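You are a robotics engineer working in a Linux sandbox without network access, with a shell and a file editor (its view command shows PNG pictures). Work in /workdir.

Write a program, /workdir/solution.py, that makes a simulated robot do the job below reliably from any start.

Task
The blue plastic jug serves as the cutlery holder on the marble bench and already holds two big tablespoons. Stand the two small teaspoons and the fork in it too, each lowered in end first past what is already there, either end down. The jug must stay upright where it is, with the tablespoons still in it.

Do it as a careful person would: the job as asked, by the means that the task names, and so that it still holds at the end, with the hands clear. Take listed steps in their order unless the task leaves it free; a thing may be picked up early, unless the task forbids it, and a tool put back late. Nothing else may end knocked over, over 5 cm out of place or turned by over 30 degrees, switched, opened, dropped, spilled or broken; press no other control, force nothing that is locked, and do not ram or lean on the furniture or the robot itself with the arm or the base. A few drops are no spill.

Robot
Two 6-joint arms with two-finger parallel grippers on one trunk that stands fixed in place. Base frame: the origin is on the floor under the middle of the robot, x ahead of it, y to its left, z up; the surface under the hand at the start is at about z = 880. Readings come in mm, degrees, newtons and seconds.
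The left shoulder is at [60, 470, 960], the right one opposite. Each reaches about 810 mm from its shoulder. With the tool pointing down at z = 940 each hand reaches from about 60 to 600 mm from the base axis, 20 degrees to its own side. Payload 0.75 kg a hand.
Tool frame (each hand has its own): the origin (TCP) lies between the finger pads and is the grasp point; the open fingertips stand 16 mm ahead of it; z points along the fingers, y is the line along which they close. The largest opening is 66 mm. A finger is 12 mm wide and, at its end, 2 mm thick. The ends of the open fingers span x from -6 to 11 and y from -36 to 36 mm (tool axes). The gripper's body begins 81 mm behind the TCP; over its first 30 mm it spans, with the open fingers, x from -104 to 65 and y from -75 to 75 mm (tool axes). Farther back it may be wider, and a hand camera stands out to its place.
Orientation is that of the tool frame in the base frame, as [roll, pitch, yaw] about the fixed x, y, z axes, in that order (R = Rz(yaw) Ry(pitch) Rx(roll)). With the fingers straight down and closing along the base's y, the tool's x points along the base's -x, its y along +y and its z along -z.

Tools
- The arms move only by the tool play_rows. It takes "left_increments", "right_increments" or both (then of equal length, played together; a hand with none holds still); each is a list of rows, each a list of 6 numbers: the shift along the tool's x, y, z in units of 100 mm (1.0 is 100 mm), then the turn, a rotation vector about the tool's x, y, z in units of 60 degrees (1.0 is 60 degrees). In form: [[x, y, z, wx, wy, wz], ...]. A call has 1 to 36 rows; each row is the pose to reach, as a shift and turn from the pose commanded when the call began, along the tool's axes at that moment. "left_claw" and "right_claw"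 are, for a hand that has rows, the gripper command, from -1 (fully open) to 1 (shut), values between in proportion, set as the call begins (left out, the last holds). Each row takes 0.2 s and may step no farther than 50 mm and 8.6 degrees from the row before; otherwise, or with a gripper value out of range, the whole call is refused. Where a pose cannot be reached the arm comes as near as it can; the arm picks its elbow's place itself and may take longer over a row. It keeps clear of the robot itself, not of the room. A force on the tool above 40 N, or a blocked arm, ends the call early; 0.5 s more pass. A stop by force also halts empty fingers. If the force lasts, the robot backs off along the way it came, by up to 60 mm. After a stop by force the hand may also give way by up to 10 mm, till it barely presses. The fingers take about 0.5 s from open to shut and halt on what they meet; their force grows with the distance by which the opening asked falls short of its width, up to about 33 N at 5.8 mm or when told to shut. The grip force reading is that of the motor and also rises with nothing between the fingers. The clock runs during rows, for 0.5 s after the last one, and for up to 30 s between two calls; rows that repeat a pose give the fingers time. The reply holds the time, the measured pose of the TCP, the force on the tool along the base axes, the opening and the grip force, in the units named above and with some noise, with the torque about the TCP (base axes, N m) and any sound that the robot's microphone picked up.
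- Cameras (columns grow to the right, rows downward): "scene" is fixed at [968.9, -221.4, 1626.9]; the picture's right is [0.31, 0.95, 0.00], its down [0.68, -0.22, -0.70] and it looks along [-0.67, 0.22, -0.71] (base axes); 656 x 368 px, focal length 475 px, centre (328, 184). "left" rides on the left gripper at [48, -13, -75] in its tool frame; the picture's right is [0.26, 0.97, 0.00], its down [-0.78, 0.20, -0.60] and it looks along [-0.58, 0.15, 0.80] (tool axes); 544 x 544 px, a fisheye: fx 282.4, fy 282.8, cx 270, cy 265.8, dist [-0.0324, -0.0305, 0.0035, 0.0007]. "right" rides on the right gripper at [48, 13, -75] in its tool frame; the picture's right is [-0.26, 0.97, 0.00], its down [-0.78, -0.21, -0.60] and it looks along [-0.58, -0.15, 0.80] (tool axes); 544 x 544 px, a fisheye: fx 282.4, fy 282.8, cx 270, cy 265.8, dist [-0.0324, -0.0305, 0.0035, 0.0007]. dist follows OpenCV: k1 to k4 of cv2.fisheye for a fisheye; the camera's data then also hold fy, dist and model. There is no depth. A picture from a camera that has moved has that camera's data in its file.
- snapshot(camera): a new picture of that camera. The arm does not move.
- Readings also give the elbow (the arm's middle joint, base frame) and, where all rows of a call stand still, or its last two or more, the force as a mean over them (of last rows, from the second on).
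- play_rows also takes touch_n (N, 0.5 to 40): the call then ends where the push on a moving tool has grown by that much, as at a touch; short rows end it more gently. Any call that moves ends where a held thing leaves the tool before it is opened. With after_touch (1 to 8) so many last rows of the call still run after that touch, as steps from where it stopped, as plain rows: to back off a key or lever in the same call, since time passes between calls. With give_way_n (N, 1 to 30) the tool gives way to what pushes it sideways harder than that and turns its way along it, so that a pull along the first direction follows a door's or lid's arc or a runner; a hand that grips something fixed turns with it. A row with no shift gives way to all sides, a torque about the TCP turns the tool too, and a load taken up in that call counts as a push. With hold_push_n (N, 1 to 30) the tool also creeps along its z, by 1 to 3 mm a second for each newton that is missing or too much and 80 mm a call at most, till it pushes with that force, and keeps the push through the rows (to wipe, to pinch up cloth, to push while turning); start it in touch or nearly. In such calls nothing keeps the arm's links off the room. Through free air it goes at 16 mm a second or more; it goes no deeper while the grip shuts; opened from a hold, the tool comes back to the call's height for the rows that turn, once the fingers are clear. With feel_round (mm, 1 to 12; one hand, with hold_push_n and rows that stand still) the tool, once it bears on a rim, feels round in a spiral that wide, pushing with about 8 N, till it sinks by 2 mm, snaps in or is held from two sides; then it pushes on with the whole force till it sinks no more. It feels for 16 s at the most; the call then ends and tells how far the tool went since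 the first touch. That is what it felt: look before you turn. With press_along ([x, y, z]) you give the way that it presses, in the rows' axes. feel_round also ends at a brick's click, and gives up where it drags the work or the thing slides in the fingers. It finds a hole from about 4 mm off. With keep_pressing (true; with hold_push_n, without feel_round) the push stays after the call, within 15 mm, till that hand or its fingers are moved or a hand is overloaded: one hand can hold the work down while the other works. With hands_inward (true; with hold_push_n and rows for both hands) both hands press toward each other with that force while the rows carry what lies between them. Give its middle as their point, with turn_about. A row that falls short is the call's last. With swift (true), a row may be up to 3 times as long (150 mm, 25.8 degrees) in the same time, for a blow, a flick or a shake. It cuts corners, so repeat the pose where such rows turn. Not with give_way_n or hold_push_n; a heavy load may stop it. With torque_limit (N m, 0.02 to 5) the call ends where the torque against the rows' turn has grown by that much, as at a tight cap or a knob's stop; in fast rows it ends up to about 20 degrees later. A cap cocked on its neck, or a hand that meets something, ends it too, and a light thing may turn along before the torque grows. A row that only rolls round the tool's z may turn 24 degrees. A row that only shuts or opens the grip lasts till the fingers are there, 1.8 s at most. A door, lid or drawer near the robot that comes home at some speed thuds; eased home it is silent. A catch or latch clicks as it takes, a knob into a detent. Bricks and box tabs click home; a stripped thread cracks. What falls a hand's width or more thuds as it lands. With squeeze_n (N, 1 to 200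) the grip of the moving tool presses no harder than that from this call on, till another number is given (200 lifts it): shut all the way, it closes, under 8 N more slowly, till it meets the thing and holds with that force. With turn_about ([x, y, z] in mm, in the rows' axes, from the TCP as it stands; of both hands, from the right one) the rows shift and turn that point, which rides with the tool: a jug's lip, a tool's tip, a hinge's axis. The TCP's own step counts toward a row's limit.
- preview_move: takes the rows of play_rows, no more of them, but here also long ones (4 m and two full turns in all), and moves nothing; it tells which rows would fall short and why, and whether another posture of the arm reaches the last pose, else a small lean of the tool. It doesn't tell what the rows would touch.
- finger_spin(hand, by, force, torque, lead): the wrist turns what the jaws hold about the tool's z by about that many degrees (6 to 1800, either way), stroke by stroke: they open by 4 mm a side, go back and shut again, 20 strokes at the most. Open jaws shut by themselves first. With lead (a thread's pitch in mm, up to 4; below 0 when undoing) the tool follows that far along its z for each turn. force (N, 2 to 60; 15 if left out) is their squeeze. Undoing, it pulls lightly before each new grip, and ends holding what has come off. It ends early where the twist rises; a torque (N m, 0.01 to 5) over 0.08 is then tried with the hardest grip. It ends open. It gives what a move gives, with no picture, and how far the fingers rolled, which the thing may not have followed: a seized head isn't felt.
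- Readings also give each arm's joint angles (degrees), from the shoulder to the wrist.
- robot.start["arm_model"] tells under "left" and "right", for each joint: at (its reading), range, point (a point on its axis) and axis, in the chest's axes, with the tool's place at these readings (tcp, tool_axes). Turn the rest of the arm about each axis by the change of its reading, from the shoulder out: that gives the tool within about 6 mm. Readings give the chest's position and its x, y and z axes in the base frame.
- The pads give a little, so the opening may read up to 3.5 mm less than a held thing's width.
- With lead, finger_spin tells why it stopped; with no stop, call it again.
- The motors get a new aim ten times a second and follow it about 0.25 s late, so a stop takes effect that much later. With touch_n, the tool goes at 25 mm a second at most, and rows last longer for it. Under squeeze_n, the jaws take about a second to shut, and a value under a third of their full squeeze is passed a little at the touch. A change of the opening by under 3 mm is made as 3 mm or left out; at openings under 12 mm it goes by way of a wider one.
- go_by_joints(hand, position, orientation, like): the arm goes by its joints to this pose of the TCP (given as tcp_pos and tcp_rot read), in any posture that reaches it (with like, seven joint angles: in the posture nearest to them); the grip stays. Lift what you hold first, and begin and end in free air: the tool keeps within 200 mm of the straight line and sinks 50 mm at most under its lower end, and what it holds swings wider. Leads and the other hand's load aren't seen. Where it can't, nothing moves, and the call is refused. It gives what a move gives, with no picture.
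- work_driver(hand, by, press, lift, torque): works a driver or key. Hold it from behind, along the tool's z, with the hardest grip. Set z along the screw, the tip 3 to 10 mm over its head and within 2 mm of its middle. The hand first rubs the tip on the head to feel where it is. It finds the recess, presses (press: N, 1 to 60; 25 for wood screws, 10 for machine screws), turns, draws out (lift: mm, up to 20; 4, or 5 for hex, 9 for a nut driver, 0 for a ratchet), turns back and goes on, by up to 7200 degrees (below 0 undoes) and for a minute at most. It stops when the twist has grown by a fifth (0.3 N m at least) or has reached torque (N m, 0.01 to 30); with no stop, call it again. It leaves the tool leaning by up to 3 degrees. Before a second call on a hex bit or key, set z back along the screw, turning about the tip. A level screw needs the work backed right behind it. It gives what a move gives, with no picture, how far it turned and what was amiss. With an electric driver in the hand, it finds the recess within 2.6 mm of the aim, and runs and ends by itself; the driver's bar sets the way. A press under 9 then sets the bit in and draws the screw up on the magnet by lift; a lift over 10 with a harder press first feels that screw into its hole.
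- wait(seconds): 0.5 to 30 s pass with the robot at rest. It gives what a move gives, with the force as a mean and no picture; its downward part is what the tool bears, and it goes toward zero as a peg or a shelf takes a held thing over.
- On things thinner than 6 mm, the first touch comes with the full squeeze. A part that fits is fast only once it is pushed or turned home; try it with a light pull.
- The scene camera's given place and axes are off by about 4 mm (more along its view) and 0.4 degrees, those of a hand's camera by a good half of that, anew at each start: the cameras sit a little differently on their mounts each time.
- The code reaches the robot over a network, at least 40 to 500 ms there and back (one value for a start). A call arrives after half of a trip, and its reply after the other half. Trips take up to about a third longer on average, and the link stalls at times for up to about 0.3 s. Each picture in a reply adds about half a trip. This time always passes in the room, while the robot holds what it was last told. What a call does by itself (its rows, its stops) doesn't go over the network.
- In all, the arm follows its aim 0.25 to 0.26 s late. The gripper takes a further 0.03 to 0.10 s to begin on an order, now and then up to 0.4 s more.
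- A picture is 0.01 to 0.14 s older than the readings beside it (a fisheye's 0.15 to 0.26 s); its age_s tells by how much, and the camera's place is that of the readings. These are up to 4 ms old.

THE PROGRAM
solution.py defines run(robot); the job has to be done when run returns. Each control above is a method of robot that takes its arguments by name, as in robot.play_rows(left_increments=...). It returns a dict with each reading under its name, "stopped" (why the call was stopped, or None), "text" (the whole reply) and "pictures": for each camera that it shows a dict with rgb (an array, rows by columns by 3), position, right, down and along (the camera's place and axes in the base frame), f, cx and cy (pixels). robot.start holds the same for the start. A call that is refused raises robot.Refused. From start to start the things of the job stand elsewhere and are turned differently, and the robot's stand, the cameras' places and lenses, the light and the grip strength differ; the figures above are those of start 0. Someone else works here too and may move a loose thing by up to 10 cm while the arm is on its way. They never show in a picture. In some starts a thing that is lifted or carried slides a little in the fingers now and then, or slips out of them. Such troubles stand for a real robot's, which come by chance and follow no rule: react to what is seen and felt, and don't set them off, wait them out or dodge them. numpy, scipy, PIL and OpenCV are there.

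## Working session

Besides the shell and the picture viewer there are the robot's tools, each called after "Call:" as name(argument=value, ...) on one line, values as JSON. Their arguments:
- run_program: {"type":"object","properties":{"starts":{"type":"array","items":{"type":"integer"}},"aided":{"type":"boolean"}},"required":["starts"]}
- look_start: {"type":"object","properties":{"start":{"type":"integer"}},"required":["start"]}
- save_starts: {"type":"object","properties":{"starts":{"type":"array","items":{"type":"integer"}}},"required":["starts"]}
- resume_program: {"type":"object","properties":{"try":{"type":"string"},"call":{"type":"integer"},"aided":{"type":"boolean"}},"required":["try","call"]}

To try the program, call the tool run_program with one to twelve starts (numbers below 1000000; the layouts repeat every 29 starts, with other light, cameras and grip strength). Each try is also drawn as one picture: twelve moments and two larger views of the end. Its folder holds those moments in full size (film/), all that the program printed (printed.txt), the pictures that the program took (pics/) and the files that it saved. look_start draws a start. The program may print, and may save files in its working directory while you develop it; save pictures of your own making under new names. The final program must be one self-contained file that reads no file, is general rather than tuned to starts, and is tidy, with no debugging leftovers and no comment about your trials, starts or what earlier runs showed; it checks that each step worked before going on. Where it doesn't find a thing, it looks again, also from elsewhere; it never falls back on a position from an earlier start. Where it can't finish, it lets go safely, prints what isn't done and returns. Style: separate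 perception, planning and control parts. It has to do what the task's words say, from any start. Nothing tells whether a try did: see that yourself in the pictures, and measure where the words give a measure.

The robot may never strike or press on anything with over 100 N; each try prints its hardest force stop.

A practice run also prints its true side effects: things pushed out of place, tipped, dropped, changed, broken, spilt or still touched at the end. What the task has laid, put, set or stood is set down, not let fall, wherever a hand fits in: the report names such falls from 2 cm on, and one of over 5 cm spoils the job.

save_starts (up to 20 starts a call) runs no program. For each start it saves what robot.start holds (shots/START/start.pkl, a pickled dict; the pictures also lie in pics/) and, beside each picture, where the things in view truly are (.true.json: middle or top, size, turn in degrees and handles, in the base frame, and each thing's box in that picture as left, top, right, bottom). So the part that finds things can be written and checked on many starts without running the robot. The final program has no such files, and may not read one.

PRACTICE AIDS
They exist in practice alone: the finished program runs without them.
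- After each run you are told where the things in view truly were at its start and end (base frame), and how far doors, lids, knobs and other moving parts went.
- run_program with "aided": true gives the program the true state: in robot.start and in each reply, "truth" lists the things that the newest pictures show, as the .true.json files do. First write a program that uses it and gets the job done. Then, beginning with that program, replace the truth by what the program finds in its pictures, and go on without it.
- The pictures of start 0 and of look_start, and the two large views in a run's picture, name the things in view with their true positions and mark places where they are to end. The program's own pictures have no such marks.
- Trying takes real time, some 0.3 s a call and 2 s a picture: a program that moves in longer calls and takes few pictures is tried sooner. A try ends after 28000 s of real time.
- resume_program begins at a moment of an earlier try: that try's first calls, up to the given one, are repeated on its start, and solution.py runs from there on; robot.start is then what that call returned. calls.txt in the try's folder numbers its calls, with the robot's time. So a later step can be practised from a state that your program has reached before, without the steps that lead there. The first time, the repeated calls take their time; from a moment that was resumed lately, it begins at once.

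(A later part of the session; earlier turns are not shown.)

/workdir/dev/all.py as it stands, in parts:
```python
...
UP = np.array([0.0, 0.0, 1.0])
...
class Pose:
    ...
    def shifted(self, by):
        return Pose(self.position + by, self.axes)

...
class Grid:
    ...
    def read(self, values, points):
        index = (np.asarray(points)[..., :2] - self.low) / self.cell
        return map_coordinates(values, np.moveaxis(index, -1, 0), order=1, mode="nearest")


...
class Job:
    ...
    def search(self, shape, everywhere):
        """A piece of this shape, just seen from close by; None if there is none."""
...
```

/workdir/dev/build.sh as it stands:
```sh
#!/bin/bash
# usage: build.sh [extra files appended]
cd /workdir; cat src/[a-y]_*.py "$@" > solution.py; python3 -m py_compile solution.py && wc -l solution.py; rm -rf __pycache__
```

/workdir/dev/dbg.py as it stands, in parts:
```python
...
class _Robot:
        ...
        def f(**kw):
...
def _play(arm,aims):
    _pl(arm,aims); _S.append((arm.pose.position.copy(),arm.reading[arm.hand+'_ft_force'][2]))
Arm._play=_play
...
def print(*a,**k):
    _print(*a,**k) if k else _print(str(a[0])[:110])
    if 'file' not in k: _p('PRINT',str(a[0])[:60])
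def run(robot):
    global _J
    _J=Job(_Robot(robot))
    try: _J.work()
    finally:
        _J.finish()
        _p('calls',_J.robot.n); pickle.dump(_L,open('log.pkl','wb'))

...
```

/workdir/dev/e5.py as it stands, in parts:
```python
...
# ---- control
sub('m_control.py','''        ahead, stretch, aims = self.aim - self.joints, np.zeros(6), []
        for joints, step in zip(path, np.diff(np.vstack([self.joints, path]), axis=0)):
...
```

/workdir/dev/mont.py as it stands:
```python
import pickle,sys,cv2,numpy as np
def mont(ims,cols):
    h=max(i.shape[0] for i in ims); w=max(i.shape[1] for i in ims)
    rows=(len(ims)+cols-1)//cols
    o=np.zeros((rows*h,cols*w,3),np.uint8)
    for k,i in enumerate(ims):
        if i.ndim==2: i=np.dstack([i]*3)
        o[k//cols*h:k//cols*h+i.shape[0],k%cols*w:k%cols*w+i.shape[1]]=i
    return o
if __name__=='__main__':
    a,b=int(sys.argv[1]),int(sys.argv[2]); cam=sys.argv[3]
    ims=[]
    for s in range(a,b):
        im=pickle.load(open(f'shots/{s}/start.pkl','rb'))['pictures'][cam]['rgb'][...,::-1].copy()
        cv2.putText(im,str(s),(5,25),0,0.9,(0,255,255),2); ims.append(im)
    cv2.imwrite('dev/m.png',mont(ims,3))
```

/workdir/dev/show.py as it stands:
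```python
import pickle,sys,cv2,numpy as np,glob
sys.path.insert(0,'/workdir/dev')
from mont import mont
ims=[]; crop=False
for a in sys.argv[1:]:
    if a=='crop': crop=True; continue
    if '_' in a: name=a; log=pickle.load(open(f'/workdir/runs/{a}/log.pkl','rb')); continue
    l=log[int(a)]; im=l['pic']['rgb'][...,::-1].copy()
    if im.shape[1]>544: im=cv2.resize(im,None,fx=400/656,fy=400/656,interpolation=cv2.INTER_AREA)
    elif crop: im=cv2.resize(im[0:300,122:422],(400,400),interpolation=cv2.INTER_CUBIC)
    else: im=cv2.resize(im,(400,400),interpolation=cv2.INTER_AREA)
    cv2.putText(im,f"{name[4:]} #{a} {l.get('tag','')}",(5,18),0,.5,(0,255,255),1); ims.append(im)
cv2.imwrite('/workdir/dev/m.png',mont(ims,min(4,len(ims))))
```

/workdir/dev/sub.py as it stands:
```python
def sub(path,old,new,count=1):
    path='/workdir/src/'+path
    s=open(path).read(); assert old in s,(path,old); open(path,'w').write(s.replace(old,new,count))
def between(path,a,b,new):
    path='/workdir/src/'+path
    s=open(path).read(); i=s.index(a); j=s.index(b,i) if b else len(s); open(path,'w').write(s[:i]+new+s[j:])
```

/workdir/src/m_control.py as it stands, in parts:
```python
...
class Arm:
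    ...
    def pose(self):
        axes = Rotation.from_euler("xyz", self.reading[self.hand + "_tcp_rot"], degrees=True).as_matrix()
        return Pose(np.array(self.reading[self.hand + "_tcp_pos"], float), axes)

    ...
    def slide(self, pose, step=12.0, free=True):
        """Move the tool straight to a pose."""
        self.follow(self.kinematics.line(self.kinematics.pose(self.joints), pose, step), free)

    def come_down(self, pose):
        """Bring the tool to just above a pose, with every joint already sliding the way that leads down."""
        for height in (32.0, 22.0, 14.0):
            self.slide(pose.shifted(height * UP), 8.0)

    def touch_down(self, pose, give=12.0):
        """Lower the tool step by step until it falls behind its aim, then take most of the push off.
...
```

```bash
cd /workdir/dev; python3 - <<'EOF'
from sub import *
sub('m_control.py','''            self.slide(pose.shifted(height * UP), 8.0)

    def touch''','''            if height == 32.0 or self.pose.position[2] > pose.position[2] + height + 2.0:
                self.slide(pose.shifted(height * UP), 8.0)

    def touch''')
s=open('dbg.py').read()
s=s.replace("""    _pl(arm,aims); _S.append(""","""    _pl(arm,aims); r=arm.reading; h=arm.hand
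    _R.append(dict(t=_T['t'],who=[f.name for f in traceback.extract_stack()[-7:-1]],aim=arm.aim.copy(),q=arm.joints,p=arm.pose.position,F=r[h+'_ft_force'],T=r[h+'_wrist_torque'],h=h,lag=arm.lag.copy(),pa=arm.kinematics.pose(arm.aim).position))
    _S.append(""").replace("_S=[]\n","_S=[]; _R=[]\n").replace("pickle.dump(_L,open('log.pkl','wb'))","pickle.dump(_L,open('log.pkl','wb')); pickle.dump(_R,open('steps.pkl','wb'))")
open('dbg.py','w').write(s)
EOF
cat > sum.py <<'EOF'
import sys,re,glob
for d in sorted(glob.glob(f'/workdir/runs/{sys.argv[1]}_*'),key=lambda d:int(d.split('start')[1])):
    L=open(d+'/trace.txt').read().replace('[ ','[').split('\n'); out=[]; blocks=[]; prev=False; held=None
    for l in L:
        if 'in jug' in l:
            if not prev: blocks.append([])
            m=re.search(r'in jug (\w+) r(\d+) side(\d+) z(\d+) \[(\d+)\.0, (\d+)',l); blocks[-1].append((m[1],*map(int,m.groups()[1:])))
        prev='in jug' in l
        if 'held #' in l: held=l
        if 'find_pivot' in l: piv=l.split()[-1]
        if 'plan_move' in l: piv=''
        if 'touch_down err' in l: err=float(re.search(r'err \[([^\]]*)\]',l)[1].split()[2])
        if 'placed' in l and '4.' in l and held:
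            m=re.search(r'dyaw(\S+) dtilt(\S+) \[(\d+)',held); f=[float(x) for x in re.search(r'placed \[([^\]]*)\]',l)[1].split()]
            out.append(f"r{(f[0]**2+f[1]**2)**.5:.0f} p{piv} "+(f"dt{m[2]} z{int(m[3])-884}" if m else '?')+f" e{err:.0f}"); held=None
        if 'Setback' in l: out.append('!'+l.split('Setback: ')[1][4:40])
        if 'heard' in l: out.append('SOUND '+l.split('heard')[1][3:20])
    print(d.split('start')[1],'|'.join(out))
    if blocks:
        import math
        xy=lambda b:(b[1]*math.cos(math.radians(b[2])),b[1]*math.sin(math.radians(b[2])))
        T=lambda B:sorted([b for b in B if b[0]=='tablespoon'],key=lambda b:b[3])
        print('    end:',' '.join(f'{b[0][0]}{b[3]}' for b in blocks[-1] if b[0]!='tablespoon'),'T moved',[round(math.dist(xy(a),xy(b))) for a,b in zip(T(blocks[0]),T(blocks[-1]))],L[-2].strip())
EOF
python3 sum.py 017; cd ..; dev/build.sh dev/dbg.py
```

```text
0 r20 p9 dt-2 z0 e-5|r20 p3 dt1 z141 e27|!teaspoon does not show in the jug.|!fork is not in the fingers.|r27 p dt-0 z0 e-1
    end: t931 t945 f979 T moved [13, 6] [ 562] calls 283
2 r24 p8 dt-3 z1 e-3|r16 p7 dt-3 z0 e-1|r31 p dt1 z3 e3
    end: t944 t944 f979 T moved [1, 2] [ 382] calls 234
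5 r20 p3 dt-3 z0 e-2|r20 p11 dt-1 z1 e-5|r31 p dt6 z0 e-5
    end: t945 t945 f980 T moved [0, 0] [ 304] calls 195
9 r20 p1 dt3 z0 e5|r20 p0 dt6 z0 e6|r27 p dt1 z0 e-3
    end: t945 t945 f979 T moved [1, 0] [ 439] calls 258
1717 solution.py
```

Call:
run_program(starts=[0,1,3,4,6,7,8,10], aided=true)

```text
start 0: the program ran to its end; ended at 391 s after 223 calls; force stops 0; side effects: none; picture: runs/018_start0/film.png
truly, at the start (base frame, mm): teaspoon middle [385.0, 223.0, 883.0], turned -17.0 degrees; teaspoon middle [501.0, 239.0, 883.0], turned -164.0 degrees; fork middle [479.0, -293.0, 884.0], turned -13.0 degrees; measuring jug middle [530.0, 74.0, 945.0], turned -88.0 degrees; tablespoon middle [533.0, 58.0, 971.0], turned -98.0 degrees; tablespoon middle [542.0, 72.0, 964.0], turned -167.0 degrees; tea glass middle [680.0, 0.0, 924.0], turned 90.0 degrees; coffee cup middle [680.0, 180.0, 906.0], turned 90.0 degrees; arak glass middle [680.0, 80.0, 921.0], turned 90.0 degrees; dough ball middle [670.0, 325.0, 909.0], turned 90.0 degrees
truly, at the end (base frame, mm): fork middle [555.0, 131.0, 978.0], turned -57.0 degrees; pomegranate half middle [623.0, -515.0, 916.0], turned 90.0 degrees; lemon half middle [623.0, -420.0, 911.0], turned 90.0 degrees; dough cloth middle [419.0, 792.0, 883.0], its own corners [[328.0, 871.0, 881.0], [328.0, 864.0, 883.0], [333.0, 864.0, 884.0], [339.0, 868.0, 886.0]], 27% lying open; orange half middle [623.0, -325.0, 915.0], turned 90.0 degrees
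truly, parts that move: dough press ram slides from 0 (shut) to 86 (open) mm: -0 at the start, -0 to -0 on the way, -0 at the end
A teaspoon stands in the jug.
A teaspoon stands in the jug.
A fork stands in the jug.
All three are in the jug.

start 1: the program ran to its end; ended at 421 s after 232 calls; force stops 0; side effects: none; picture: runs/018_start1/film.png
truly, at the start (base frame, mm): teaspoon middle [385.0, 326.0, 883.0], turned -171.0 degrees; teaspoon middle [495.0, 314.0, 883.0], turned -18.0 degrees; fork middle [448.0, -110.0, 884.0], turned -108.0 degrees; pomegranate half middle [673.0, -515.0, 916.0], turned 90.0 degrees; lemon half middle [673.0, -420.0, 911.0], turned 90.0 degrees; measuring jug middle [484.0, 56.0, 945.0], turned -137.0 degrees; orange half middle [673.0, -325.0, 915.0], turned 90.0 degrees; tablespoon middle [474.0, 43.0, 971.0], turned -146.0 degrees; tablespoon middle [490.0, 45.0, 964.0], turned 145.0 degrees; fruit board middle [720.0, -420.0, 888.0], turned -90.0 degrees; pomegranate half middle [767.0, -515.0, 916.0], turned 90.0 degrees; lemon half middle [767.0, -420.0, 911.0], turned 90.0 degrees; coffee cup middle [631.0, 180.0, 906.0], turned 90.0 degrees; orange half middle [767.0, -325.0, 915.0], turned 90.0 degrees; arak glass middle [631.0, 80.0, 921.0], turned 90.0 degrees; clay dish middle [651.0, -138.0, 899.0], turned 90.0 degrees
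truly, at the end (base frame, mm): teaspoon middle [519.0, 102.0, 943.0], turned 103.0 degrees; jug top [502.0, 73.0, 884.0], turned -137.0 degrees; teaspoon middle [504.0, 42.0, 941.0], turned 33.0 degrees; fork middle [547.0, 65.0, 980.0], turned 73.0 degrees
A teaspoon stands in the jug.
A teaspoon stands in the jug.
A fork stands in the jug.
All three are in the jug.

start 3: the program ran to its end; ended at 492 s after 300 calls; force stops 0; side effects: none; picture: runs/018_start3/film.png
truly, at the start (base frame, mm): teaspoon middle [341.0, 261.0, 883.0], turned -71.0 degrees; teaspoon middle [406.0, 397.0, 883.0], turned -168.0 degrees; fork middle [382.0, -109.0, 884.0], turned -107.0 degrees; measuring jug middle [384.0, 117.0, 945.0], turned 4.0 degrees; tablespoon middle [385.0, 129.0, 964.0], turned -74.0 degrees; tablespoon middle [400.0, 121.0, 971.0], turned -5.0 degrees; tea glass middle [554.0, 50.0, 924.0], turned 90.0 degrees; clay dish middle [574.0, -88.0, 899.0], turned 90.0 degrees; arak glass middle [554.0, 130.0, 921.0], turned 90.0 degrees; coffee cup middle [554.0, 230.0, 906.0], turned 90.0 degrees; orange half middle [623.0, -275.0, 915.0], turned 90.0 degrees
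truly, at the end (base frame, mm): teaspoon middle [377.0, 85.0, 945.0], turned 18.0 degrees; jug top [359.0, 115.0, 884.0], turned 4.0 degrees; teaspoon middle [333.0, 118.0, 941.0], turned -19.0 degrees; fork middle [359.0, 160.0, 979.0], turned 180.0 degrees; tablespoon middle [385.0, 129.0, 964.0], turned -73.0 degrees; pomegranate half middle [623.0, -465.0, 916.0], turned 90.0 degrees; measuring jug middle [384.0, 117.0, 945.0], turned 4.0 degrees; tablespoon middle [400.0, 121.0, 971.0], turned -5.0 degrees; lemon half middle [623.0, -370.0, 911.0], turned 90.0 degrees; coffee cup middle [554.0, 230.0, 906.0], turned 90.0 degrees
truly, parts that move: left bowl cupboard door turns from 0 (shut) to 100 (open) degrees: 0 at the start, 0 to 0 on the way, 0 at the end; kitchen scale tare button slides from 0 (shut) to 2 (open) mm: -0 at the start, -0 to -0 on the way, -0 at the end; dough press ram slides from 0 (shut) to 86 (open) mm: -0 at the start, -0 to -0 on the way, -0 at the end
Setback: the teaspoon does not show in the jug.
A teaspoon stands in the jug.
A fork stands in the jug.
Not seen to stand in the jug: 1 teaspoon.

start 4: the program ran to its end; ended at 551 s after 272 calls; force stops 0; side effects: none; picture: runs/018_start4/film.png
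truly, at the start (base frame, mm): teaspoon middle [272.0, 302.0, 883.0], turned -19.0 degrees; teaspoon middle [469.0, 250.0, 883.0], turned 13.0 degrees; fork middle [342.0, -265.0, 884.0], turned -113.0 degrees; tablespoon middle [355.0, 6.0, 971.0], turned -121.0 degrees; measuring jug middle [358.0, 22.0, 945.0], turned -112.0 degrees; tablespoon middle [368.0, 15.0, 964.0], turned 170.0 degrees; tea glass middle [510.0, -50.0, 924.0], turned 90.0 degrees; arak glass middle [510.0, 30.0, 921.0], turned 90.0 degrees; coffee cup middle [510.0, 130.0, 906.0], turned 90.0 degrees; clay dish middle [530.0, -188.0, 899.0], turned 90.0 degrees; dough ball middle [620.0, 275.0, 909.0], turned 90.0 degrees; dough ball middle [620.0, 350.0, 909.0], turned 90.0 degrees; dough board middle [620.0, 350.0, 886.0], turned -90.0 degrees; dough ball middle [620.0, 425.0, 909.0], turned 90.0 degrees; walnut middle [670.0, -118.0, 900.0], turned 90.0 degrees; walnut middle [670.0, -170.0, 900.0], turned 110.0 degrees
truly, at the end (base frame, mm): teaspoon middle [403.0, 59.0, 944.0], turned 82.0 degrees; jug top [367.0, 45.0, 884.0], turned -112.0 degrees; teaspoon middle [383.0, 76.0, 945.0], turned 142.0 degrees; fork middle [347.0, 85.0, 979.0], turned -162.0 degrees; lemon half middle [573.0, -470.0, 911.0], turned 90.0 degrees; orange half middle [573.0, -375.0, 915.0], turned 90.0 degrees; pomegranate half middle [573.0, -565.0, 916.0], turned 90.0 degrees; dough cloth middle [369.0, 742.0, 883.0], its own corners [[278.0, 821.0, 881.0], [278.0, 814.0, 883.0], [283.0, 814.0, 884.0], [289.0, 818.0, 886.0]], 27% lying open; garlic clove middle [551.0, 597.0, 886.0], turned 154.0 degrees; garlic clove middle [552.0, 648.0, 886.0], turned 122.0 degrees; dough ball middle [620.0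, 425.0, 909.0], turned 90.0 degrees; fruit board middle [620.0, -470.0, 888.0], turned -90.0 degrees; garlic clove middle [549.0, 692.0, 886.0], turned 89.0 degrees; wooden pestle middle [623.0, 606.0, 899.0], turned -166.0 degrees
truly, parts that move: dough press ram slides from 0 (shut) to 86 (open) mm: -0 at the start, -0 to -0 on the way, -0 at the end
A teaspoon stands in the jug.
A teaspoon stands in the jug.
Setback: the fork was lost from view.
Setback: the fork is not where it was.
A fork stands in the jug.
All three are in the jug.

start 6: the program ran to its end; ended at 274 s after 186 calls; force stops 0; side effects: none; picture: runs/018_start6/film.png
truly, at the start (base frame, mm): teaspoon middle [337.0, 367.0, 883.0], turned -37.0 degrees; teaspoon middle [482.0, 356.0, 883.0], turned -26.0 degrees; fork middle [332.0, -235.0, 884.0], turned -7.0 degrees; pomegranate half middle [623.0, -515.0, 916.0], turned 90.0 degrees; lemon half middle [623.0, -420.0, 911.0], turned 90.0 degrees; tablespoon middle [427.0, 99.0, 964.0], turned -77.0 degrees; measuring jug middle [425.0, 86.0, 945.0], turned 1.0 degrees; orange half middle [623.0, -325.0, 915.0], turned 90.0 degrees; tablespoon middle [441.0, 90.0, 971.0], turned -8.0 degrees; fruit board middle [670.0, -420.0, 888.0], turned -90.0 degrees; pomegranate half middle [717.0, -515.0, 916.0], turned 90.0 degrees; lemon half middle [717.0, -420.0, 911.0], turned 90.0 degrees; orange half middle [717.0, -325.0, 915.0], turned 90.0 degrees; coffee cup middle [591.0, 180.0, 906.0], turned 90.0 degrees; drinking glass middle [740.0, -634.0, 933.0], turned 90.0 degrees; top table linen drawer middle [633.0, -636.0, 754.0], slid to 0.0 (shut 0.0, open 580.0)
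truly, at the end (base frame, mm): teaspoon middle [368.0, 63.0, 946.0], turned -43.0 degrees; jug top [400.0, 86.0, 884.0], turned 1.0 degrees; teaspoon middle [410.0, 50.0, 945.0], turned 16.0 degrees; fork middle [392.0, 127.0, 977.0], turned -173.0 degrees; pomegranate half middle [623.0, -515.0, 916.0], turned 90.0 degrees; lemon half middle [623.0, -420.0, 911.0], turned 90.0 degrees; orange half middle [623.0, -325.0, 915.0], turned 90.0 degrees
truly, parts that move: top table linen drawer slides from 0 (shut) to 580 (open) mm: 0 at the start, 0 to 0 on the way, 0 at the end; left bowl cupboard door turns from 0 (shut) to 100 (open) degrees: 0 at the start, 0 to 0 on the way, 0 at the end
A teaspoon stands in the jug.
A teaspoon stands in the jug.
A fork stands in the jug.
All three are in the jug.

start 7: the program ran to its end; ended at 481 s after 292 calls; force stops 0; side effects: none; picture: runs/018_start7/film.png
truly, at the start (base frame, mm): teaspoon middle [475.0, 261.0, 883.0], turned -25.0 degrees; teaspoon middle [454.0, 362.0, 883.0], turned 80.0 degrees; fork middle [508.0, -187.0, 884.0], turned -170.0 degrees; tablespoon middle [418.0, 43.0, 971.0], turned -87.0 degrees; measuring jug middle [411.0, 58.0, 945.0], turned -77.0 degrees; tablespoon middle [424.0, 58.0, 964.0], turned -156.0 degrees; coffee cup middle [623.0, 180.0, 906.0], turned 90.0 degrees; tea glass middle [623.0, 0.0, 924.0], turned 90.0 degrees; arak glass middle [623.0, 80.0, 921.0], turned 90.0 degrees; dough ball middle [720.0, 325.0, 909.0], turned 90.0 degrees; dough ball middle [720.0, 400.0, 909.0], turned 90.0 degrees; dough board middle [720.0, 400.0, 886.0], turned -90.0 degrees; clay dish middle [643.0, -138.0, 899.0], turned 90.0 degrees; dough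 ball middle [720.0, 475.0, 909.0], turned 90.0 degrees
truly, at the end (base frame, mm): jug top [407.0, 81.0, 884.0], turned -79.0 degrees; teaspoon middle [385.0, 55.0, 945.0], turned -41.0 degrees; fork middle [414.0, 121.0, 978.0], turned -4.0 degrees
truly, parts that move: left bowl cupboard door turns from 0 (shut) to 100 (open) degrees: 0 at the start, 0 to 0 on the way, 0 at the end; dough press ram slides from 0 (shut) to 86 (open) mm: -0 at the start, -0 to -0 on the way, -0 at the end
A teaspoon stands in the jug.
Setback: the teaspoon does not show in the jug.
A fork stands in the jug.
Not seen to stand in the jug: 1 teaspoon.

start 8: the program ran to its end; ended at 342 s after 170 calls; force stops 0; side effects: none; picture: runs/018_start8/film.png
truly, at the start (base frame, mm): teaspoon middle [413.0, 310.0, 883.0], turned 96.0 degrees; teaspoon middle [390.0, 218.0, 883.0], turned 145.0 degrees; fork middle [471.0, -228.0, 884.0], turned 59.0 degrees; tablespoon middle [404.0, 51.0, 964.0], turned -7.0 degrees; measuring jug middle [415.0, 44.0, 945.0], turned 71.0 degrees; tablespoon middle [417.0, 61.0, 971.0], turned 62.0 degrees; coffee cup middle [640.0, 146.0, 906.0], turned 90.0 degrees; dough ball middle [670.0, 325.0, 909.0], turned 90.0 degrees; arak glass middle [640.0, 46.0, 921.0], turned 90.0 degrees; tea glass middle [640.0, -34.0, 924.0], turned 90.0 degrees; dough ball middle [670.0, 400.0, 909.0], turned 90.0 degrees; dough board middle [670.0, 400.0, 886.0], turned -90.0 degrees; clay dish middle [660.0, -172.0, 899.0], turned 90.0 degrees; dough ball middle [670.0, 475.0, 909.0], turned 90.0 degrees
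truly, at the end (base frame, mm): teaspoon middle [413.0, 310.0, 883.0], turned 96.0 degrees; jug top [407.0, 21.0, 884.0], turned 71.0 degrees; fork middle [423.0, 9.0, 965.0], turned -161.0 degrees; pomegranate half middle [623.0, -515.0, 916.0], turned 90.0 degrees; lemon half middle [623.0, -420.0, 911.0], turned 90.0 degrees; dough cloth middle [419.0, 792.0, 883.0], its own corners [[328.0, 871.0, 881.0], [328.0, 864.0, 883.0], [333.0, 864.0, 884.0], [339.0, 868.0, 886.0]], 27% lying open
truly, parts that move: left bowl cupboard door turns from 0 (shut) to 100 (open) degrees: 0 at the start, 0 to 0 on the way, 0 at the end; dough press ram slides from 0 (shut) to 86 (open) mm: -0 at the start, -0 to -0 on the way, -0 at the end
A teaspoon stands in the jug.
A fork stands in the jug.
Not seen to stand in the jug: 1 teaspoon.

start 10: the program ran to its end; ended at 496 s after 319 calls; force stops 0; side effects: none; picture: runs/018_start10/film.png
truly, at the start (base frame, mm): teaspoon middle [396.0, 202.0, 883.0], turned -74.0 degrees; teaspoon middle [535.0, 212.0, 883.0], turned -15.0 degrees; fork middle [396.0, -235.0, 884.0], turned -36.0 degrees; tablespoon middle [430.0, 33.0, 971.0], turned 177.0 degrees; measuring jug middle [446.0, 38.0, 945.0], turned -174.0 degrees; tablespoon middle [444.0, 25.0, 964.0], turned 108.0 degrees; coffee cup middle [640.0, 152.0, 906.0], turned 90.0 degrees; arak glass middle [640.0, 52.0, 921.0], turned 90.0 degrees; dough ball middle [670.0, 325.0, 909.0], turned 90.0 degrees; dough ball middle [670.0, 400.0, 909.0], turned 90.0 degrees; tea glass middle [640.0, -28.0, 924.0], turned 90.0 degrees; dough board middle [670.0, 400.0, 886.0], turned -90.0 degrees; clay dish middle [660.0, -166.0, 899.0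], turned 90.0 degrees; dough ball middle [670.0, 475.0, 909.0], turned 90.0 degrees; coffee bean beaker middle [770.0, 199.0, 923.0], turned -90.0 degrees
truly, at the end (base frame, mm): teaspoon middle [447.0, 20.0, 943.0], turned -2.0 degrees; jug top [470.0, 40.0, 884.0], turned -174.0 degrees; teaspoon middle [458.0, 14.0, 940.0], turned 32.0 degrees; fork middle [511.0, 54.0, 979.0], turned 127.0 degrees; pomegranate half middle [623.0, -515.0, 916.0], turned 90.0 degrees; lemon half middle [623.0, -420.0, 911.0], turned 90.0 degrees; orange half middle [623.0, -325.0, 915.0], turned 90.0 degrees
truly, parts that move: left bowl cupboard door turns from 0 (shut) to 100 (open) degrees: 0 at the start, 0 to 0 on the way, 0 at the end
A teaspoon stands in the jug.
Setback: the teaspoon is not where it was.
Setback: the teaspoon is not where it was.
Setback: the teaspoon was lost from view.
A teaspoon stands in the jug.
A fork stands in the jug.
All three are in the jug.
```

```bash
cd /workdir; python3 dev/sum.py 018; grep -n "find_pieces\|PRINT\|plan_move" runs/018_start8/trace.txt | cut -c1-130 | head -40
```

```text
0 r27 p7 dt-3 z9 e0|r17 p3 dt-2 z5 e7|r22 p dt-2 z4 e8
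    end: t944 t946 f978 T moved [13, 7] [ 390] calls 223
1 r21 p1 dt4 z3 e2|r27 p8 dt4 z3 e-6|r31 p dt4 z0 e-2
    end: t943 t941 f980 T moved [2, 2] [ 420] calls 232
3 r21 p-1 dt0 z-1 e6|!teaspoon does not show in the jug.|r24 p2 dt-3 z7 e-12|r31 p dt2 z8 e8
    end: t945 t941 f979 T moved [0, 0] [ 492] calls 300
4 r17 p0 dt3 z0 e7|r27 p1 dt1 z0 e2|!fork was lost from view.|!fork is not where it was.|r22 p dt4 z0 e-2
    end: t944 t945 f979 T moved [2, 7] [ 551] calls 272
6 r24 p4 dt5 z132 e10|r24 p4 dt-0 z0 e-1|r27 p dt-1 z0 e-0
    end: t946 t945 f977 T moved [8, 0] [ 273] calls 186
7 r27 p2 dt-1 z6 e8|r17 p1 dt0 z1 e7|!teaspoon does not show in the jug.|r27 p dt1 z5 e7
    end: t945 t945 f978 T moved [3, 3] [ 481] calls 292
8 r21 p3 dt2 z0 e5|r31 p dt-0 z2 e10
    end: t936 f965 T moved [1, 5] [ 342] calls 170
10 r24 p3 dt3 z0 e1|!teaspoon is not where it was.|!teaspoon is not where it was.|!teaspoon was lost from view.|r17 p4 dt3 z4 e0|r27 p dt-1 z0 e-5
    end: t943 t940 f979 T moved [7, 1] [ 496] calls 319
1:[   12] find_pieces #0 t(382,206,-126)0.76 t(403,304,-174)0.64 t(640,-299,-3)0.45 f(297,-293,87)0.41 (4.8s)
6:[   24] find_pieces #2 t(414,323,-180)0.71 t(386,232,-129)0.50 f(250,268,87)0.41 t(210,222,-90)0.23 (2.1s)
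7:[   29] find_pieces #3 t(376,234,-129)0.79 f(612,372,-93)0.43 t(399,322,-177)0.40 f(250,358,-87)0.35 (2.1s)
8:[   35] find_pieces #4 t(503,112,39)0.41 t(298,-58,-93)0.30 t(303,46,87)0.27 t(465,120,-150)0.25 (2.2s)
9:[   45] find_pieces #5 t(387,323,-171)0.75 f(232,468,-93)0.41 t(462,568,48)0.39 f(190,491,90)0.34 
10:[   50] find_pieces #6 t(377,234,-129)0.82 t(403,319,-177)0.46 f(206,452,-93)0.33 t(246,398,-93)0.33 
11:[   50] plan_move left c4.4 from19 lean48.0 spin0.0 roll0.0  
37:[  139] PRINT A teaspoon stands in the jug.
38:[  142] find_pieces #20 t(412,323,-180)0.67 t(246,272,90)0.47 t(207,184,90)0.22 f(298,185,-90)0.15 (2.1s)
39:[  147] find_pieces #21 f(616,431,84)0.43 f(253,367,-90)0.40 t(399,322,-177)0.40 t(549,393,39)0.29 (2.0s)
40:[  153] find_pieces #22 t(505,113,39)0.41 t(303,46,87)0.32 t(300,-31,84)0.30 t(466,121,-150)0.27 (2.2s)
41:[  163] find_pieces #23 t(388,323,-174)0.76 f(239,548,90)0.47 t(466,571,48)0.38 f(194,460,-90)0.35 (2.2s)
42:[  168] find_pieces #24 t(402,319,-177)0.44 f(244,369,-93)0.44 f(207,406,-90)0.37 f(296,306,-90)0.18 
43:[  175] find_pieces #25 f(462,-204,147)0.77 t(254,-207,-87)0.23 f(313,-7,-90)0.21 f(305,-236,-90)0.19 (2.2s)
44:[  187] find_pieces #26 f(470,-223,153)0.65 f(596,-362,90)0.47 f(263,-356,93)0.25 t(298,-288,90)0.22 (2.1s)
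45:[  192] find_pieces #27 f(590,-461,-87)0.48 f(260,-509,93)0.24 t(298,-509,-90)0.24 f(303,-583,-87)0.23 (2.0s)
46:[  198] find_pieces #28 t(577,-338,93)0.37 f(585,-476,90)0.33 f(679,-567,0)0.30 (2.1s)
47:[  202] find_pieces #29 f(468,-228,153)0.63 t(585,-351,93)0.26 f(590,-439,-87)0.26 f(674,-269,0)0.25 (2.0s)
48:[  206] find_pieces #30 f(474,-229,153)0.51 t(658,-207,132)0.29 f(682,-279,0)0.25 f(543,-218,-135)0.23 (2.0s)
49:[  210] find_pieces #31 t(442,92,-93)0.39 t(406,14,42)0.35 t(426,44,57)0.30 t(622,-61,45)0.29 (2.1s)
50:[  221] find_pieces #32 t(412,329,-180)0.61 f(631,384,87)0.42 t(655,33,135)0.32 f(718,284,-6)0.22 (2.0s)
51:[  226] find_pieces #33 f(256,369,-90)0.44 t(404,321,-177)0.39 f(621,394,84)0.39 f(207,412,-93)0.34 
52:[  231] find_pieces #34 t(399,326,-177)0.53 f(622,385,84)0.28 t(626,491,87)0.25 f(599,486,42)0.17 
53:[  235] find_pieces #35 t(474,582,48)0.39 f(513,683,30)0.35 f(609,424,-96)0.35 f(420,577,48)0.32 
54:[  245] find_pieces #36 f(471,-225,153)0.60 f(592,-362,90)0.47 f(282,-343,-84)0.30 f(524,-114,-150)0.20 
55:[  245] plan_move right c2.6 from118 lean48.0 spin180.0 roll0.0  
82:[  319] PRINT A fork stands in the jug.
83:[  330] find_pieces #48 t(403,304,-174)0.64 t(640,-299,-3)0.44 f(297,-413,87)0.41 t(294,-251,90)0.39 (4.4s)
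84:[  337] find_pieces #49 t(250,382,-93)0.50 t(407,323,-177)0.44 t(556,393,39)0.26 f(300,355,-90)0.18 (2.3s)
85:[  342] PRINT Not seen to stand in the jug: 1 teaspoon.
```

```bash
cd /workdir; python3 dev/show.py 018_start8 2 6 20 21 23 24 33 49
```

```text
(no output)
```

View /workdir/dev/m.png

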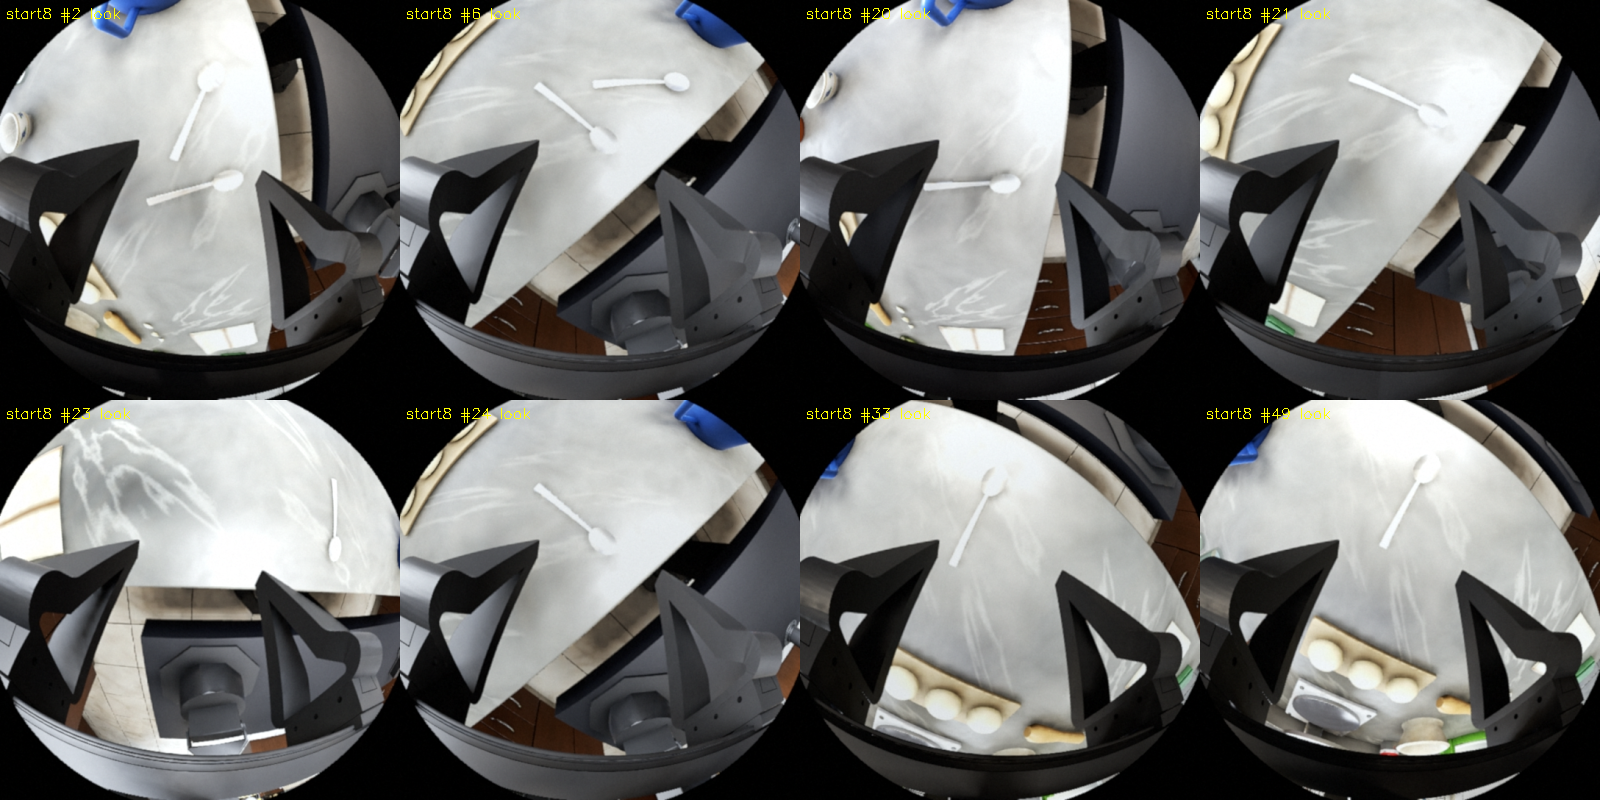

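```bash
cd /workdir; for s in 4 10; do grep "track_piece\|mid #\|PRINT\|plan_move" runs/018_start$s/trace.txt | cut -c1-130; done; grep -h "new_side\|placed\|fit_rim" runs/018_start3/trace.txt runs/018_start7/trace.txt | cut -c1-100
```

```text
[   26] plan_move left c8.4 from68 lean-15 spin0 roll0 t(380,250,30)0.00 
[   36] track_piece #3 0.72 [470.2 248.8 891.9 102.9   0.8  -0.    0. ] 
[   39] mid #4 0.85 [472.  251.3 892.7 105.3   2.   -1.1   2.3]
[   97] plan_move left c4.6 from19 lean48.0 spin0.0 roll0.0  
[  105] track_piece #7 0.47 [366.7 244.3 888.9  29.5   0.8  -2.   -0. ] 
[  108] mid #8 0.47 [367.7 245.8 884.3  29.4   0.4  -1.1  -0. ]
[  186] PRINT A teaspoon stands in the jug.
[  191] plan_move left c3.8 from19 lean48.0 spin0.0 roll0.0  
[  206] track_piece #20 0.63 [266.1 294.3 888.2  71.2   1.6  -1.1  -0. ] 
[  209] mid #21 0.59 [267.1 294.2 885.   71.    0.6  -1.2  -0.2]
[  300] PRINT A teaspoon stands in the jug.
[  314] plan_move right c3.7 from68 lean48.0 spin0.0 roll0.0  
[  323] track_piece #33 0.44 [ 344.4 -246.5  879.6  337.2    0.6    2.4   -0. ] 
[  326] mid #34 0.22 [ 341.5 -252.4  879.9  338.3   -3.3    3.5    0.8]
[  326] PRINT Setback: the fork was lost from view.
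[  352] plan_move right c5.1 from68 lean48.0 spin0.0 roll0.0  
[  361] track_piece #38 0.36 [ 343.8 -245.8  884.6  337.1    0.2    1.2   -0. ] 
[  361] PRINT Setback: the fork is not where it was.
[  442] plan_move right c5.4 from68 lean43.0 spin0.0 roll0.0  
[  451] track_piece #50 0.48 [ 343.5 -248.5  880.2  336.9    0.4    2.7    0. ] 
[  454] mid #51 0.30 [ 341.8 -252.8  879.3  337.8   -2.1    3.6    0.5]
[  530] PRINT A fork stands in the jug.
[  551] PRINT All three are in the jug.
[   24] plan_move left c12.0 from68 lean0 spin0 roll0 t(410,310,60)0.00 
[   30] track_piece #3 0.84 [535.5 221.2 885.6  72.4  -0.6  -0.7  -0. ] 
[   33] mid #4 0.83 [537.1 219.2 885.9  72.5  -1.5  -1.6   0.1]
[   78] plan_move left c8.5 from19 lean48.0 spin0.0 roll0.0  
[   85] track_piece #7 0.73 [411.8 310.8 887.3  63.3  -3.3   0.4   0.1] 
[   88] mid #8 0.55 [415.3 304.1 890.2  61.7  -4.5  -1.6  -1.4]
[  146] PRINT A teaspoon stands in the jug.
[  149] plan_move left c9.2 from19 lean48.0 spin0.0 roll0.0  
[  157] track_piece #20 0.24 [399.6 215.5 888.5  16.1  -1.2   2.   -0.2] 
[  157] PRINT Setback: the teaspoon is not where it was.
[  175] plan_move left c10.7 from19 lean48.0 spin0.0 roll0.0  
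[  183] track_piece #24 0.36 [430.6 227.4 878.4  16.8   0.1  -0.9   0. ] 
[  183] PRINT Setback: the teaspoon is not where it was.
[  222] plan_move left c11.4 from19 lean43.0 spin0.0 roll0.0  
[  230] track_piece #33 0.46 [399.9 216.4 885.1  16.1  -1.2   2.4   0. ] 
[  232] mid #34 0.20 [403.4 207.5 889.2  13.6  -3.8   0.1  -2.7]
[  232] PRINT Setback: the teaspoon was lost from view.
[  271] plan_move left c12.3 from68 lean0 spin0 roll0 t(410,220,30)0.00 
[  278] track_piece #43 0.82 [391.9 210.8 883.4  13.7  -0.5   1.6   0. ] 
[  280] mid #44 0.74 [399.4 207.5 885.   13.6  -2.2  -1.9  -0.2]
[  342] plan_move left c12.4 from19 lean37.0 spin0.0 roll0.0  
[  349] track_piece #52 0.51 [411.2 224.2 888.3  31.7  -1.3   1.2   0. ] 
[  352] mid #53 0.27 [414.4 218.5 890.1  30.9  -3.7  -0.8  -0.9]
[  413] PRINT A teaspoon stands in the jug.
[  421] plan_move right c5.5 from68 lean43.0 spin0.0 roll0.0  
[  430] track_piece #65 0.84 [ 399.8 -237.6  879.7   50.2   -1.    -0.5    0. ] 
[  432] mid #66 0.79 [ 397.1 -235.2  877.6   50.5   -0.2    1.     0.2]
[  486] PRINT A fork stands in the jug.
[  496] PRINT All three are in the jug.
[   21] fit_rim #1 (array([ 358.7,  116.1, 1009. ]), array([-1.2,  2.3, -1. ]), array([-0.,  0.,  0.
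[  123] fit_rim #10 (array([ 357.6,  112.5, 1008.2]), array([-1.1, -3.6, -1.8]), array([0.1, 0.3, 0.
[  152] placed [-13.5 -16.1   4. ] side 230.0 swing [0. 0. 0.] c2.7
[  159] fit_rim #18 (array([ 359.9,  115.9, 1008.6]), array([ 1.2, -0.2, -1.4]), array([-0.1,  0.1, 
[  159] new_side None 
[  172] fit_rim #20 (array([ 358.9,  116.6, 1008.4]), array([-1. ,  2.9, -1.6]), array([-0.,  0.,  0
[  259] fit_rim #29 (array([ 363.8,  114.9, 1004.8]), array([ 4.9, -1.8, -5.2]), array([1.2, 0. , 0.
[  295] placed [  8.2 -22.6   4. ] side 290.0 swing [0. 0. 0.] c3.5
[  302] fit_rim #37 (array([ 360.8,  116.4, 1008.6]), array([ 1.9, -0.3, -1.4]), array([-0.1, -0. , 
[  302] new_side 291.0 
[  441] fit_rim #57 (array([ 358. ,  117.5, 1000.8]), array([-2.8,  1.1, -9.2]), array([0.8, 1. , 0.
[  468] placed [ 0. 31.  4.] side 90.0 swing [14.2 -7.3  0. ] c2.8
[  485] fit_rim #65 (array([ 364. ,  118.4, 1009.7]), array([ 3.2,  2.1, -0.3]), array([ 0.1, -0.3, 
[  485] new_side 88.5 
[   20] fit_rim #1 (array([ 399.6,   80. , 1010.9]), array([-5.4,  7. ,  0.9]), array([0.1, 0. , 0. 
[  122] fit_rim #11 (array([ 408.7,   92. , 1008.6]), array([ 9.1, 12. , -1.4]), array([-0.1, -0.3, 
[  148] placed [23.4 13.5  4. ] side 30.0 swing [-12.1 -10.5   0. ] c4.3
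[  155] fit_rim #19 (array([ 409.5,   88.2, 1010. ]), array([ 9.9,  8.2, -0. ]), array([-0.,  0., -0
[  155] new_side 33.0 
[  251] fit_rim #28 (array([ 402.5,   77.7, 1014. ]), array([ -7. , -10.5,   4. ]), array([0.6, 0.3,
[  276] placed [-10.9 -13.    4. ] side 230.0 swing [-11.8 -10.8   0. ] c7.8
[  283] fit_rim #36 (array([ 404.9,   77.9, 1012.2]), array([ -4.6, -10.2,   2.2]), array([ 0. , -0.
[  283] new_side None 
[  296] fit_rim #38 (array([ 403.5,   78. , 1011.9]), array([-1.2,  5.6,  1.9]), array([ 0., -0.,  0
[  431] fit_rim #58 (array([ 407.7,   81.5, 1002.3]), array([ 4.2,  3.5, -7.7]), array([ 0.8,  0.6, 
[  454] placed [ 0. 27.  4.] side 90.0 swing [13.6 -8.5  0. ] c5.1
[  462] fit_rim #66 (array([ 412.4,   77.7, 1007.6]), array([ 9. , -0.3, -2.4]), array([ 0.4,  0.7, 
[  462] new_side 84.0 
```

```bash
cd /workdir; python3 dev/show.py crop 018_start4 7 33 34 38 018_start10 20 24 33 34 018_start3 1 18 018_start7 19 36
```

```text
(no output)
```

View /workdir/dev/m.png

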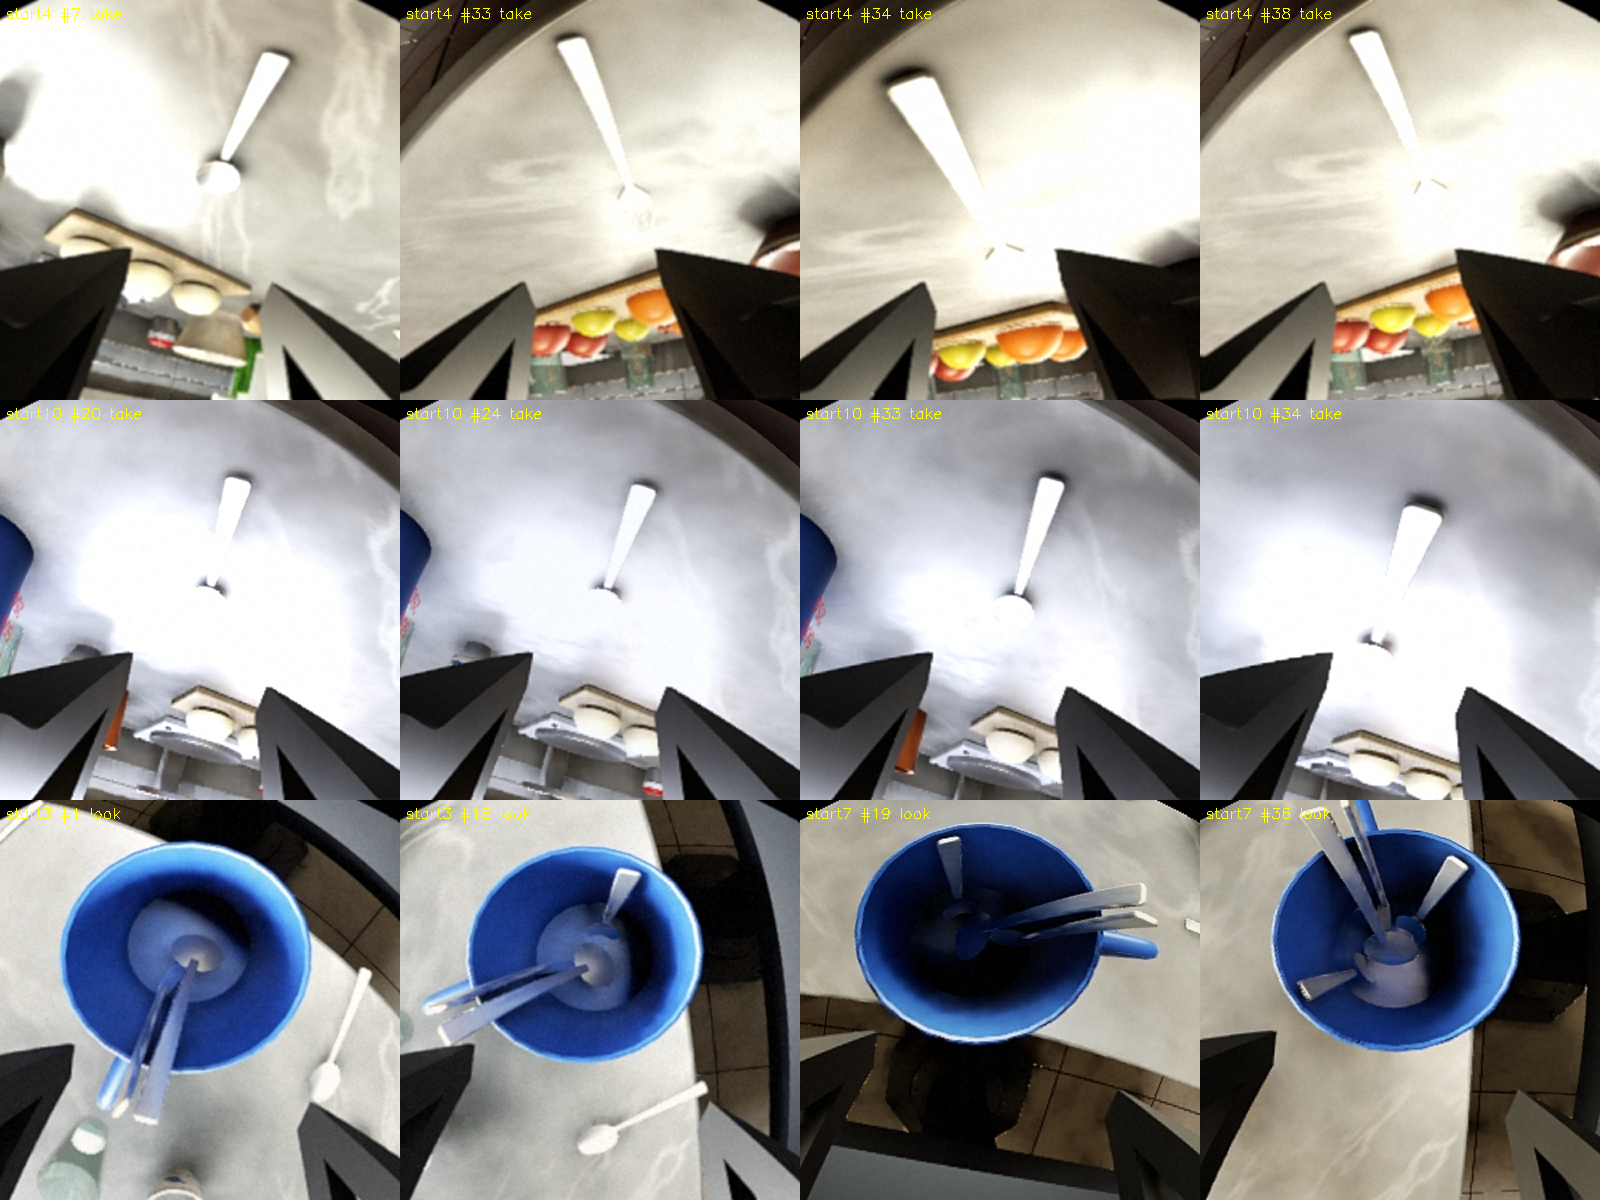

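```bash
cd /workdir/dev; cat > t_steps.py <<'EOF'
import pickle,sys,numpy as np
np.set_printoptions(suppress=True,precision=2,linewidth=220,floatmode='fixed')
R=pickle.load(open(f'/workdir/runs/{sys.argv[1]}/steps.pkl','rb')); a,b=map(float,sys.argv[2:4])
for r in R:
    if a<=r['t']<=b: print(f"{r['t']:.0f}",r['who'][-1][:6],f"za{r['pa'][2]:.1f} z{r['p'][2]:.1f}",'q',' '.join(f'{x:.1f}' for x in r['q']),'d',' '.join(f'{x:5.2f}' for x in r['aim']-r['q']),'F',' '.join(f'{x:.0f}' for x in r['F']))
EOF
grep "touch_down\|steps" ../runs/018_start8/trace.txt | tail -2 | cut -c1-200; python3 t_steps.py 018_start8 290 312
```

```text
[  310] touch_down err [ 0.4  0.5 10.3] from [ 0.9 -0.2 19.9]
[  310]   steps 1.4 0.5 -0.2 2.1 2.1 -0.1 3.9 -0.0 -0.1 | F 6 3 -3 5 4 5 5 4 5 0
292 follow za1160.0 z1154.4 q 62.1 21.4 56.4 -33.1 63.2 -121.5 d -0.06 -0.32 -0.29 -0.32 -0.07  0.34 F -5 -7 -1
295 follow za1120.3 z1111.7 q 61.8 27.6 51.8 -31.1 67.7 -125.0 d -0.22 -0.30 -0.76 -0.10  0.02  0.14 F -12 -22 -12
297 follow za1091.3 z1082.6 q 62.0 32.9 47.3 -31.4 71.4 -126.5 d -0.19 -0.40 -0.77 -0.04  0.17 -0.12 F -13 -24 -11
299 follow za1060.7 z1052.1 q 62.0 37.7 43.5 -30.9 74.2 -127.8 d -0.21 -0.52 -0.45  0.00 -0.16 -0.08 F -14 -24 -10
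300 follow za1063.2 z1030.7 q 62.2 36.4 50.3 -32.5 69.2 -124.7 d  0.11 -2.74 -0.57 -0.19 -0.03  0.10 F 16 30 6
302 aim_at za1061.2 z1029.3 q 62.2 36.3 50.7 -32.6 68.9 -124.5 d  0.11 -2.67 -0.54 -0.18 -0.07  0.14 F 11 20 3
303 aim_at za1059.3 z1028.8 q 62.2 36.2 50.9 -32.7 68.6 -124.3 d  0.11 -2.59 -0.32 -0.17 -0.10  0.17 F 6 9 -3
304 aim_at za1057.3 z1029.0 q 62.2 36.2 50.9 -32.7 68.6 -124.0 d  0.11 -2.61  0.10 -0.26 -0.44  0.10 F 12 24 5
305 aim_at za1055.3 z1026.9 q 62.2 36.2 51.4 -32.7 68.3 -123.8 d  0.11 -2.62  0.00 -0.35 -0.47  0.13 F 12 24 4
306 aim_at za1053.3 z1024.8 q 62.2 36.1 51.9 -32.8 67.9 -123.5 d  0.11 -2.53 -0.10 -0.34 -0.39  0.07 F 12 24 5
307 aim_at za1051.3 z1024.9 q 62.2 36.1 51.9 -32.8 67.7 -123.5 d  0.11 -2.54  0.30 -0.43 -0.52  0.30 F 9 17 5
308 aim_at za1049.3 z1021.0 q 62.3 36.1 52.7 -33.0 67.2 -123.0 d  0.01 -2.54 -0.12 -0.32 -0.34  0.03 F 13 23 4
309 aim_at za1047.3 z1021.0 q 62.3 36.0 52.8 -33.0 67.1 -122.9 d  0.01 -2.44  0.16 -0.42 -0.56  0.16 F 11 21 5
310 aim_at za1051.4 z1021.1 q 62.3 36.0 52.8 -33.0 67.0 -122.9 d  0.01 -2.44 -0.62 -0.22  0.20 -0.32 F 8 15 0
```

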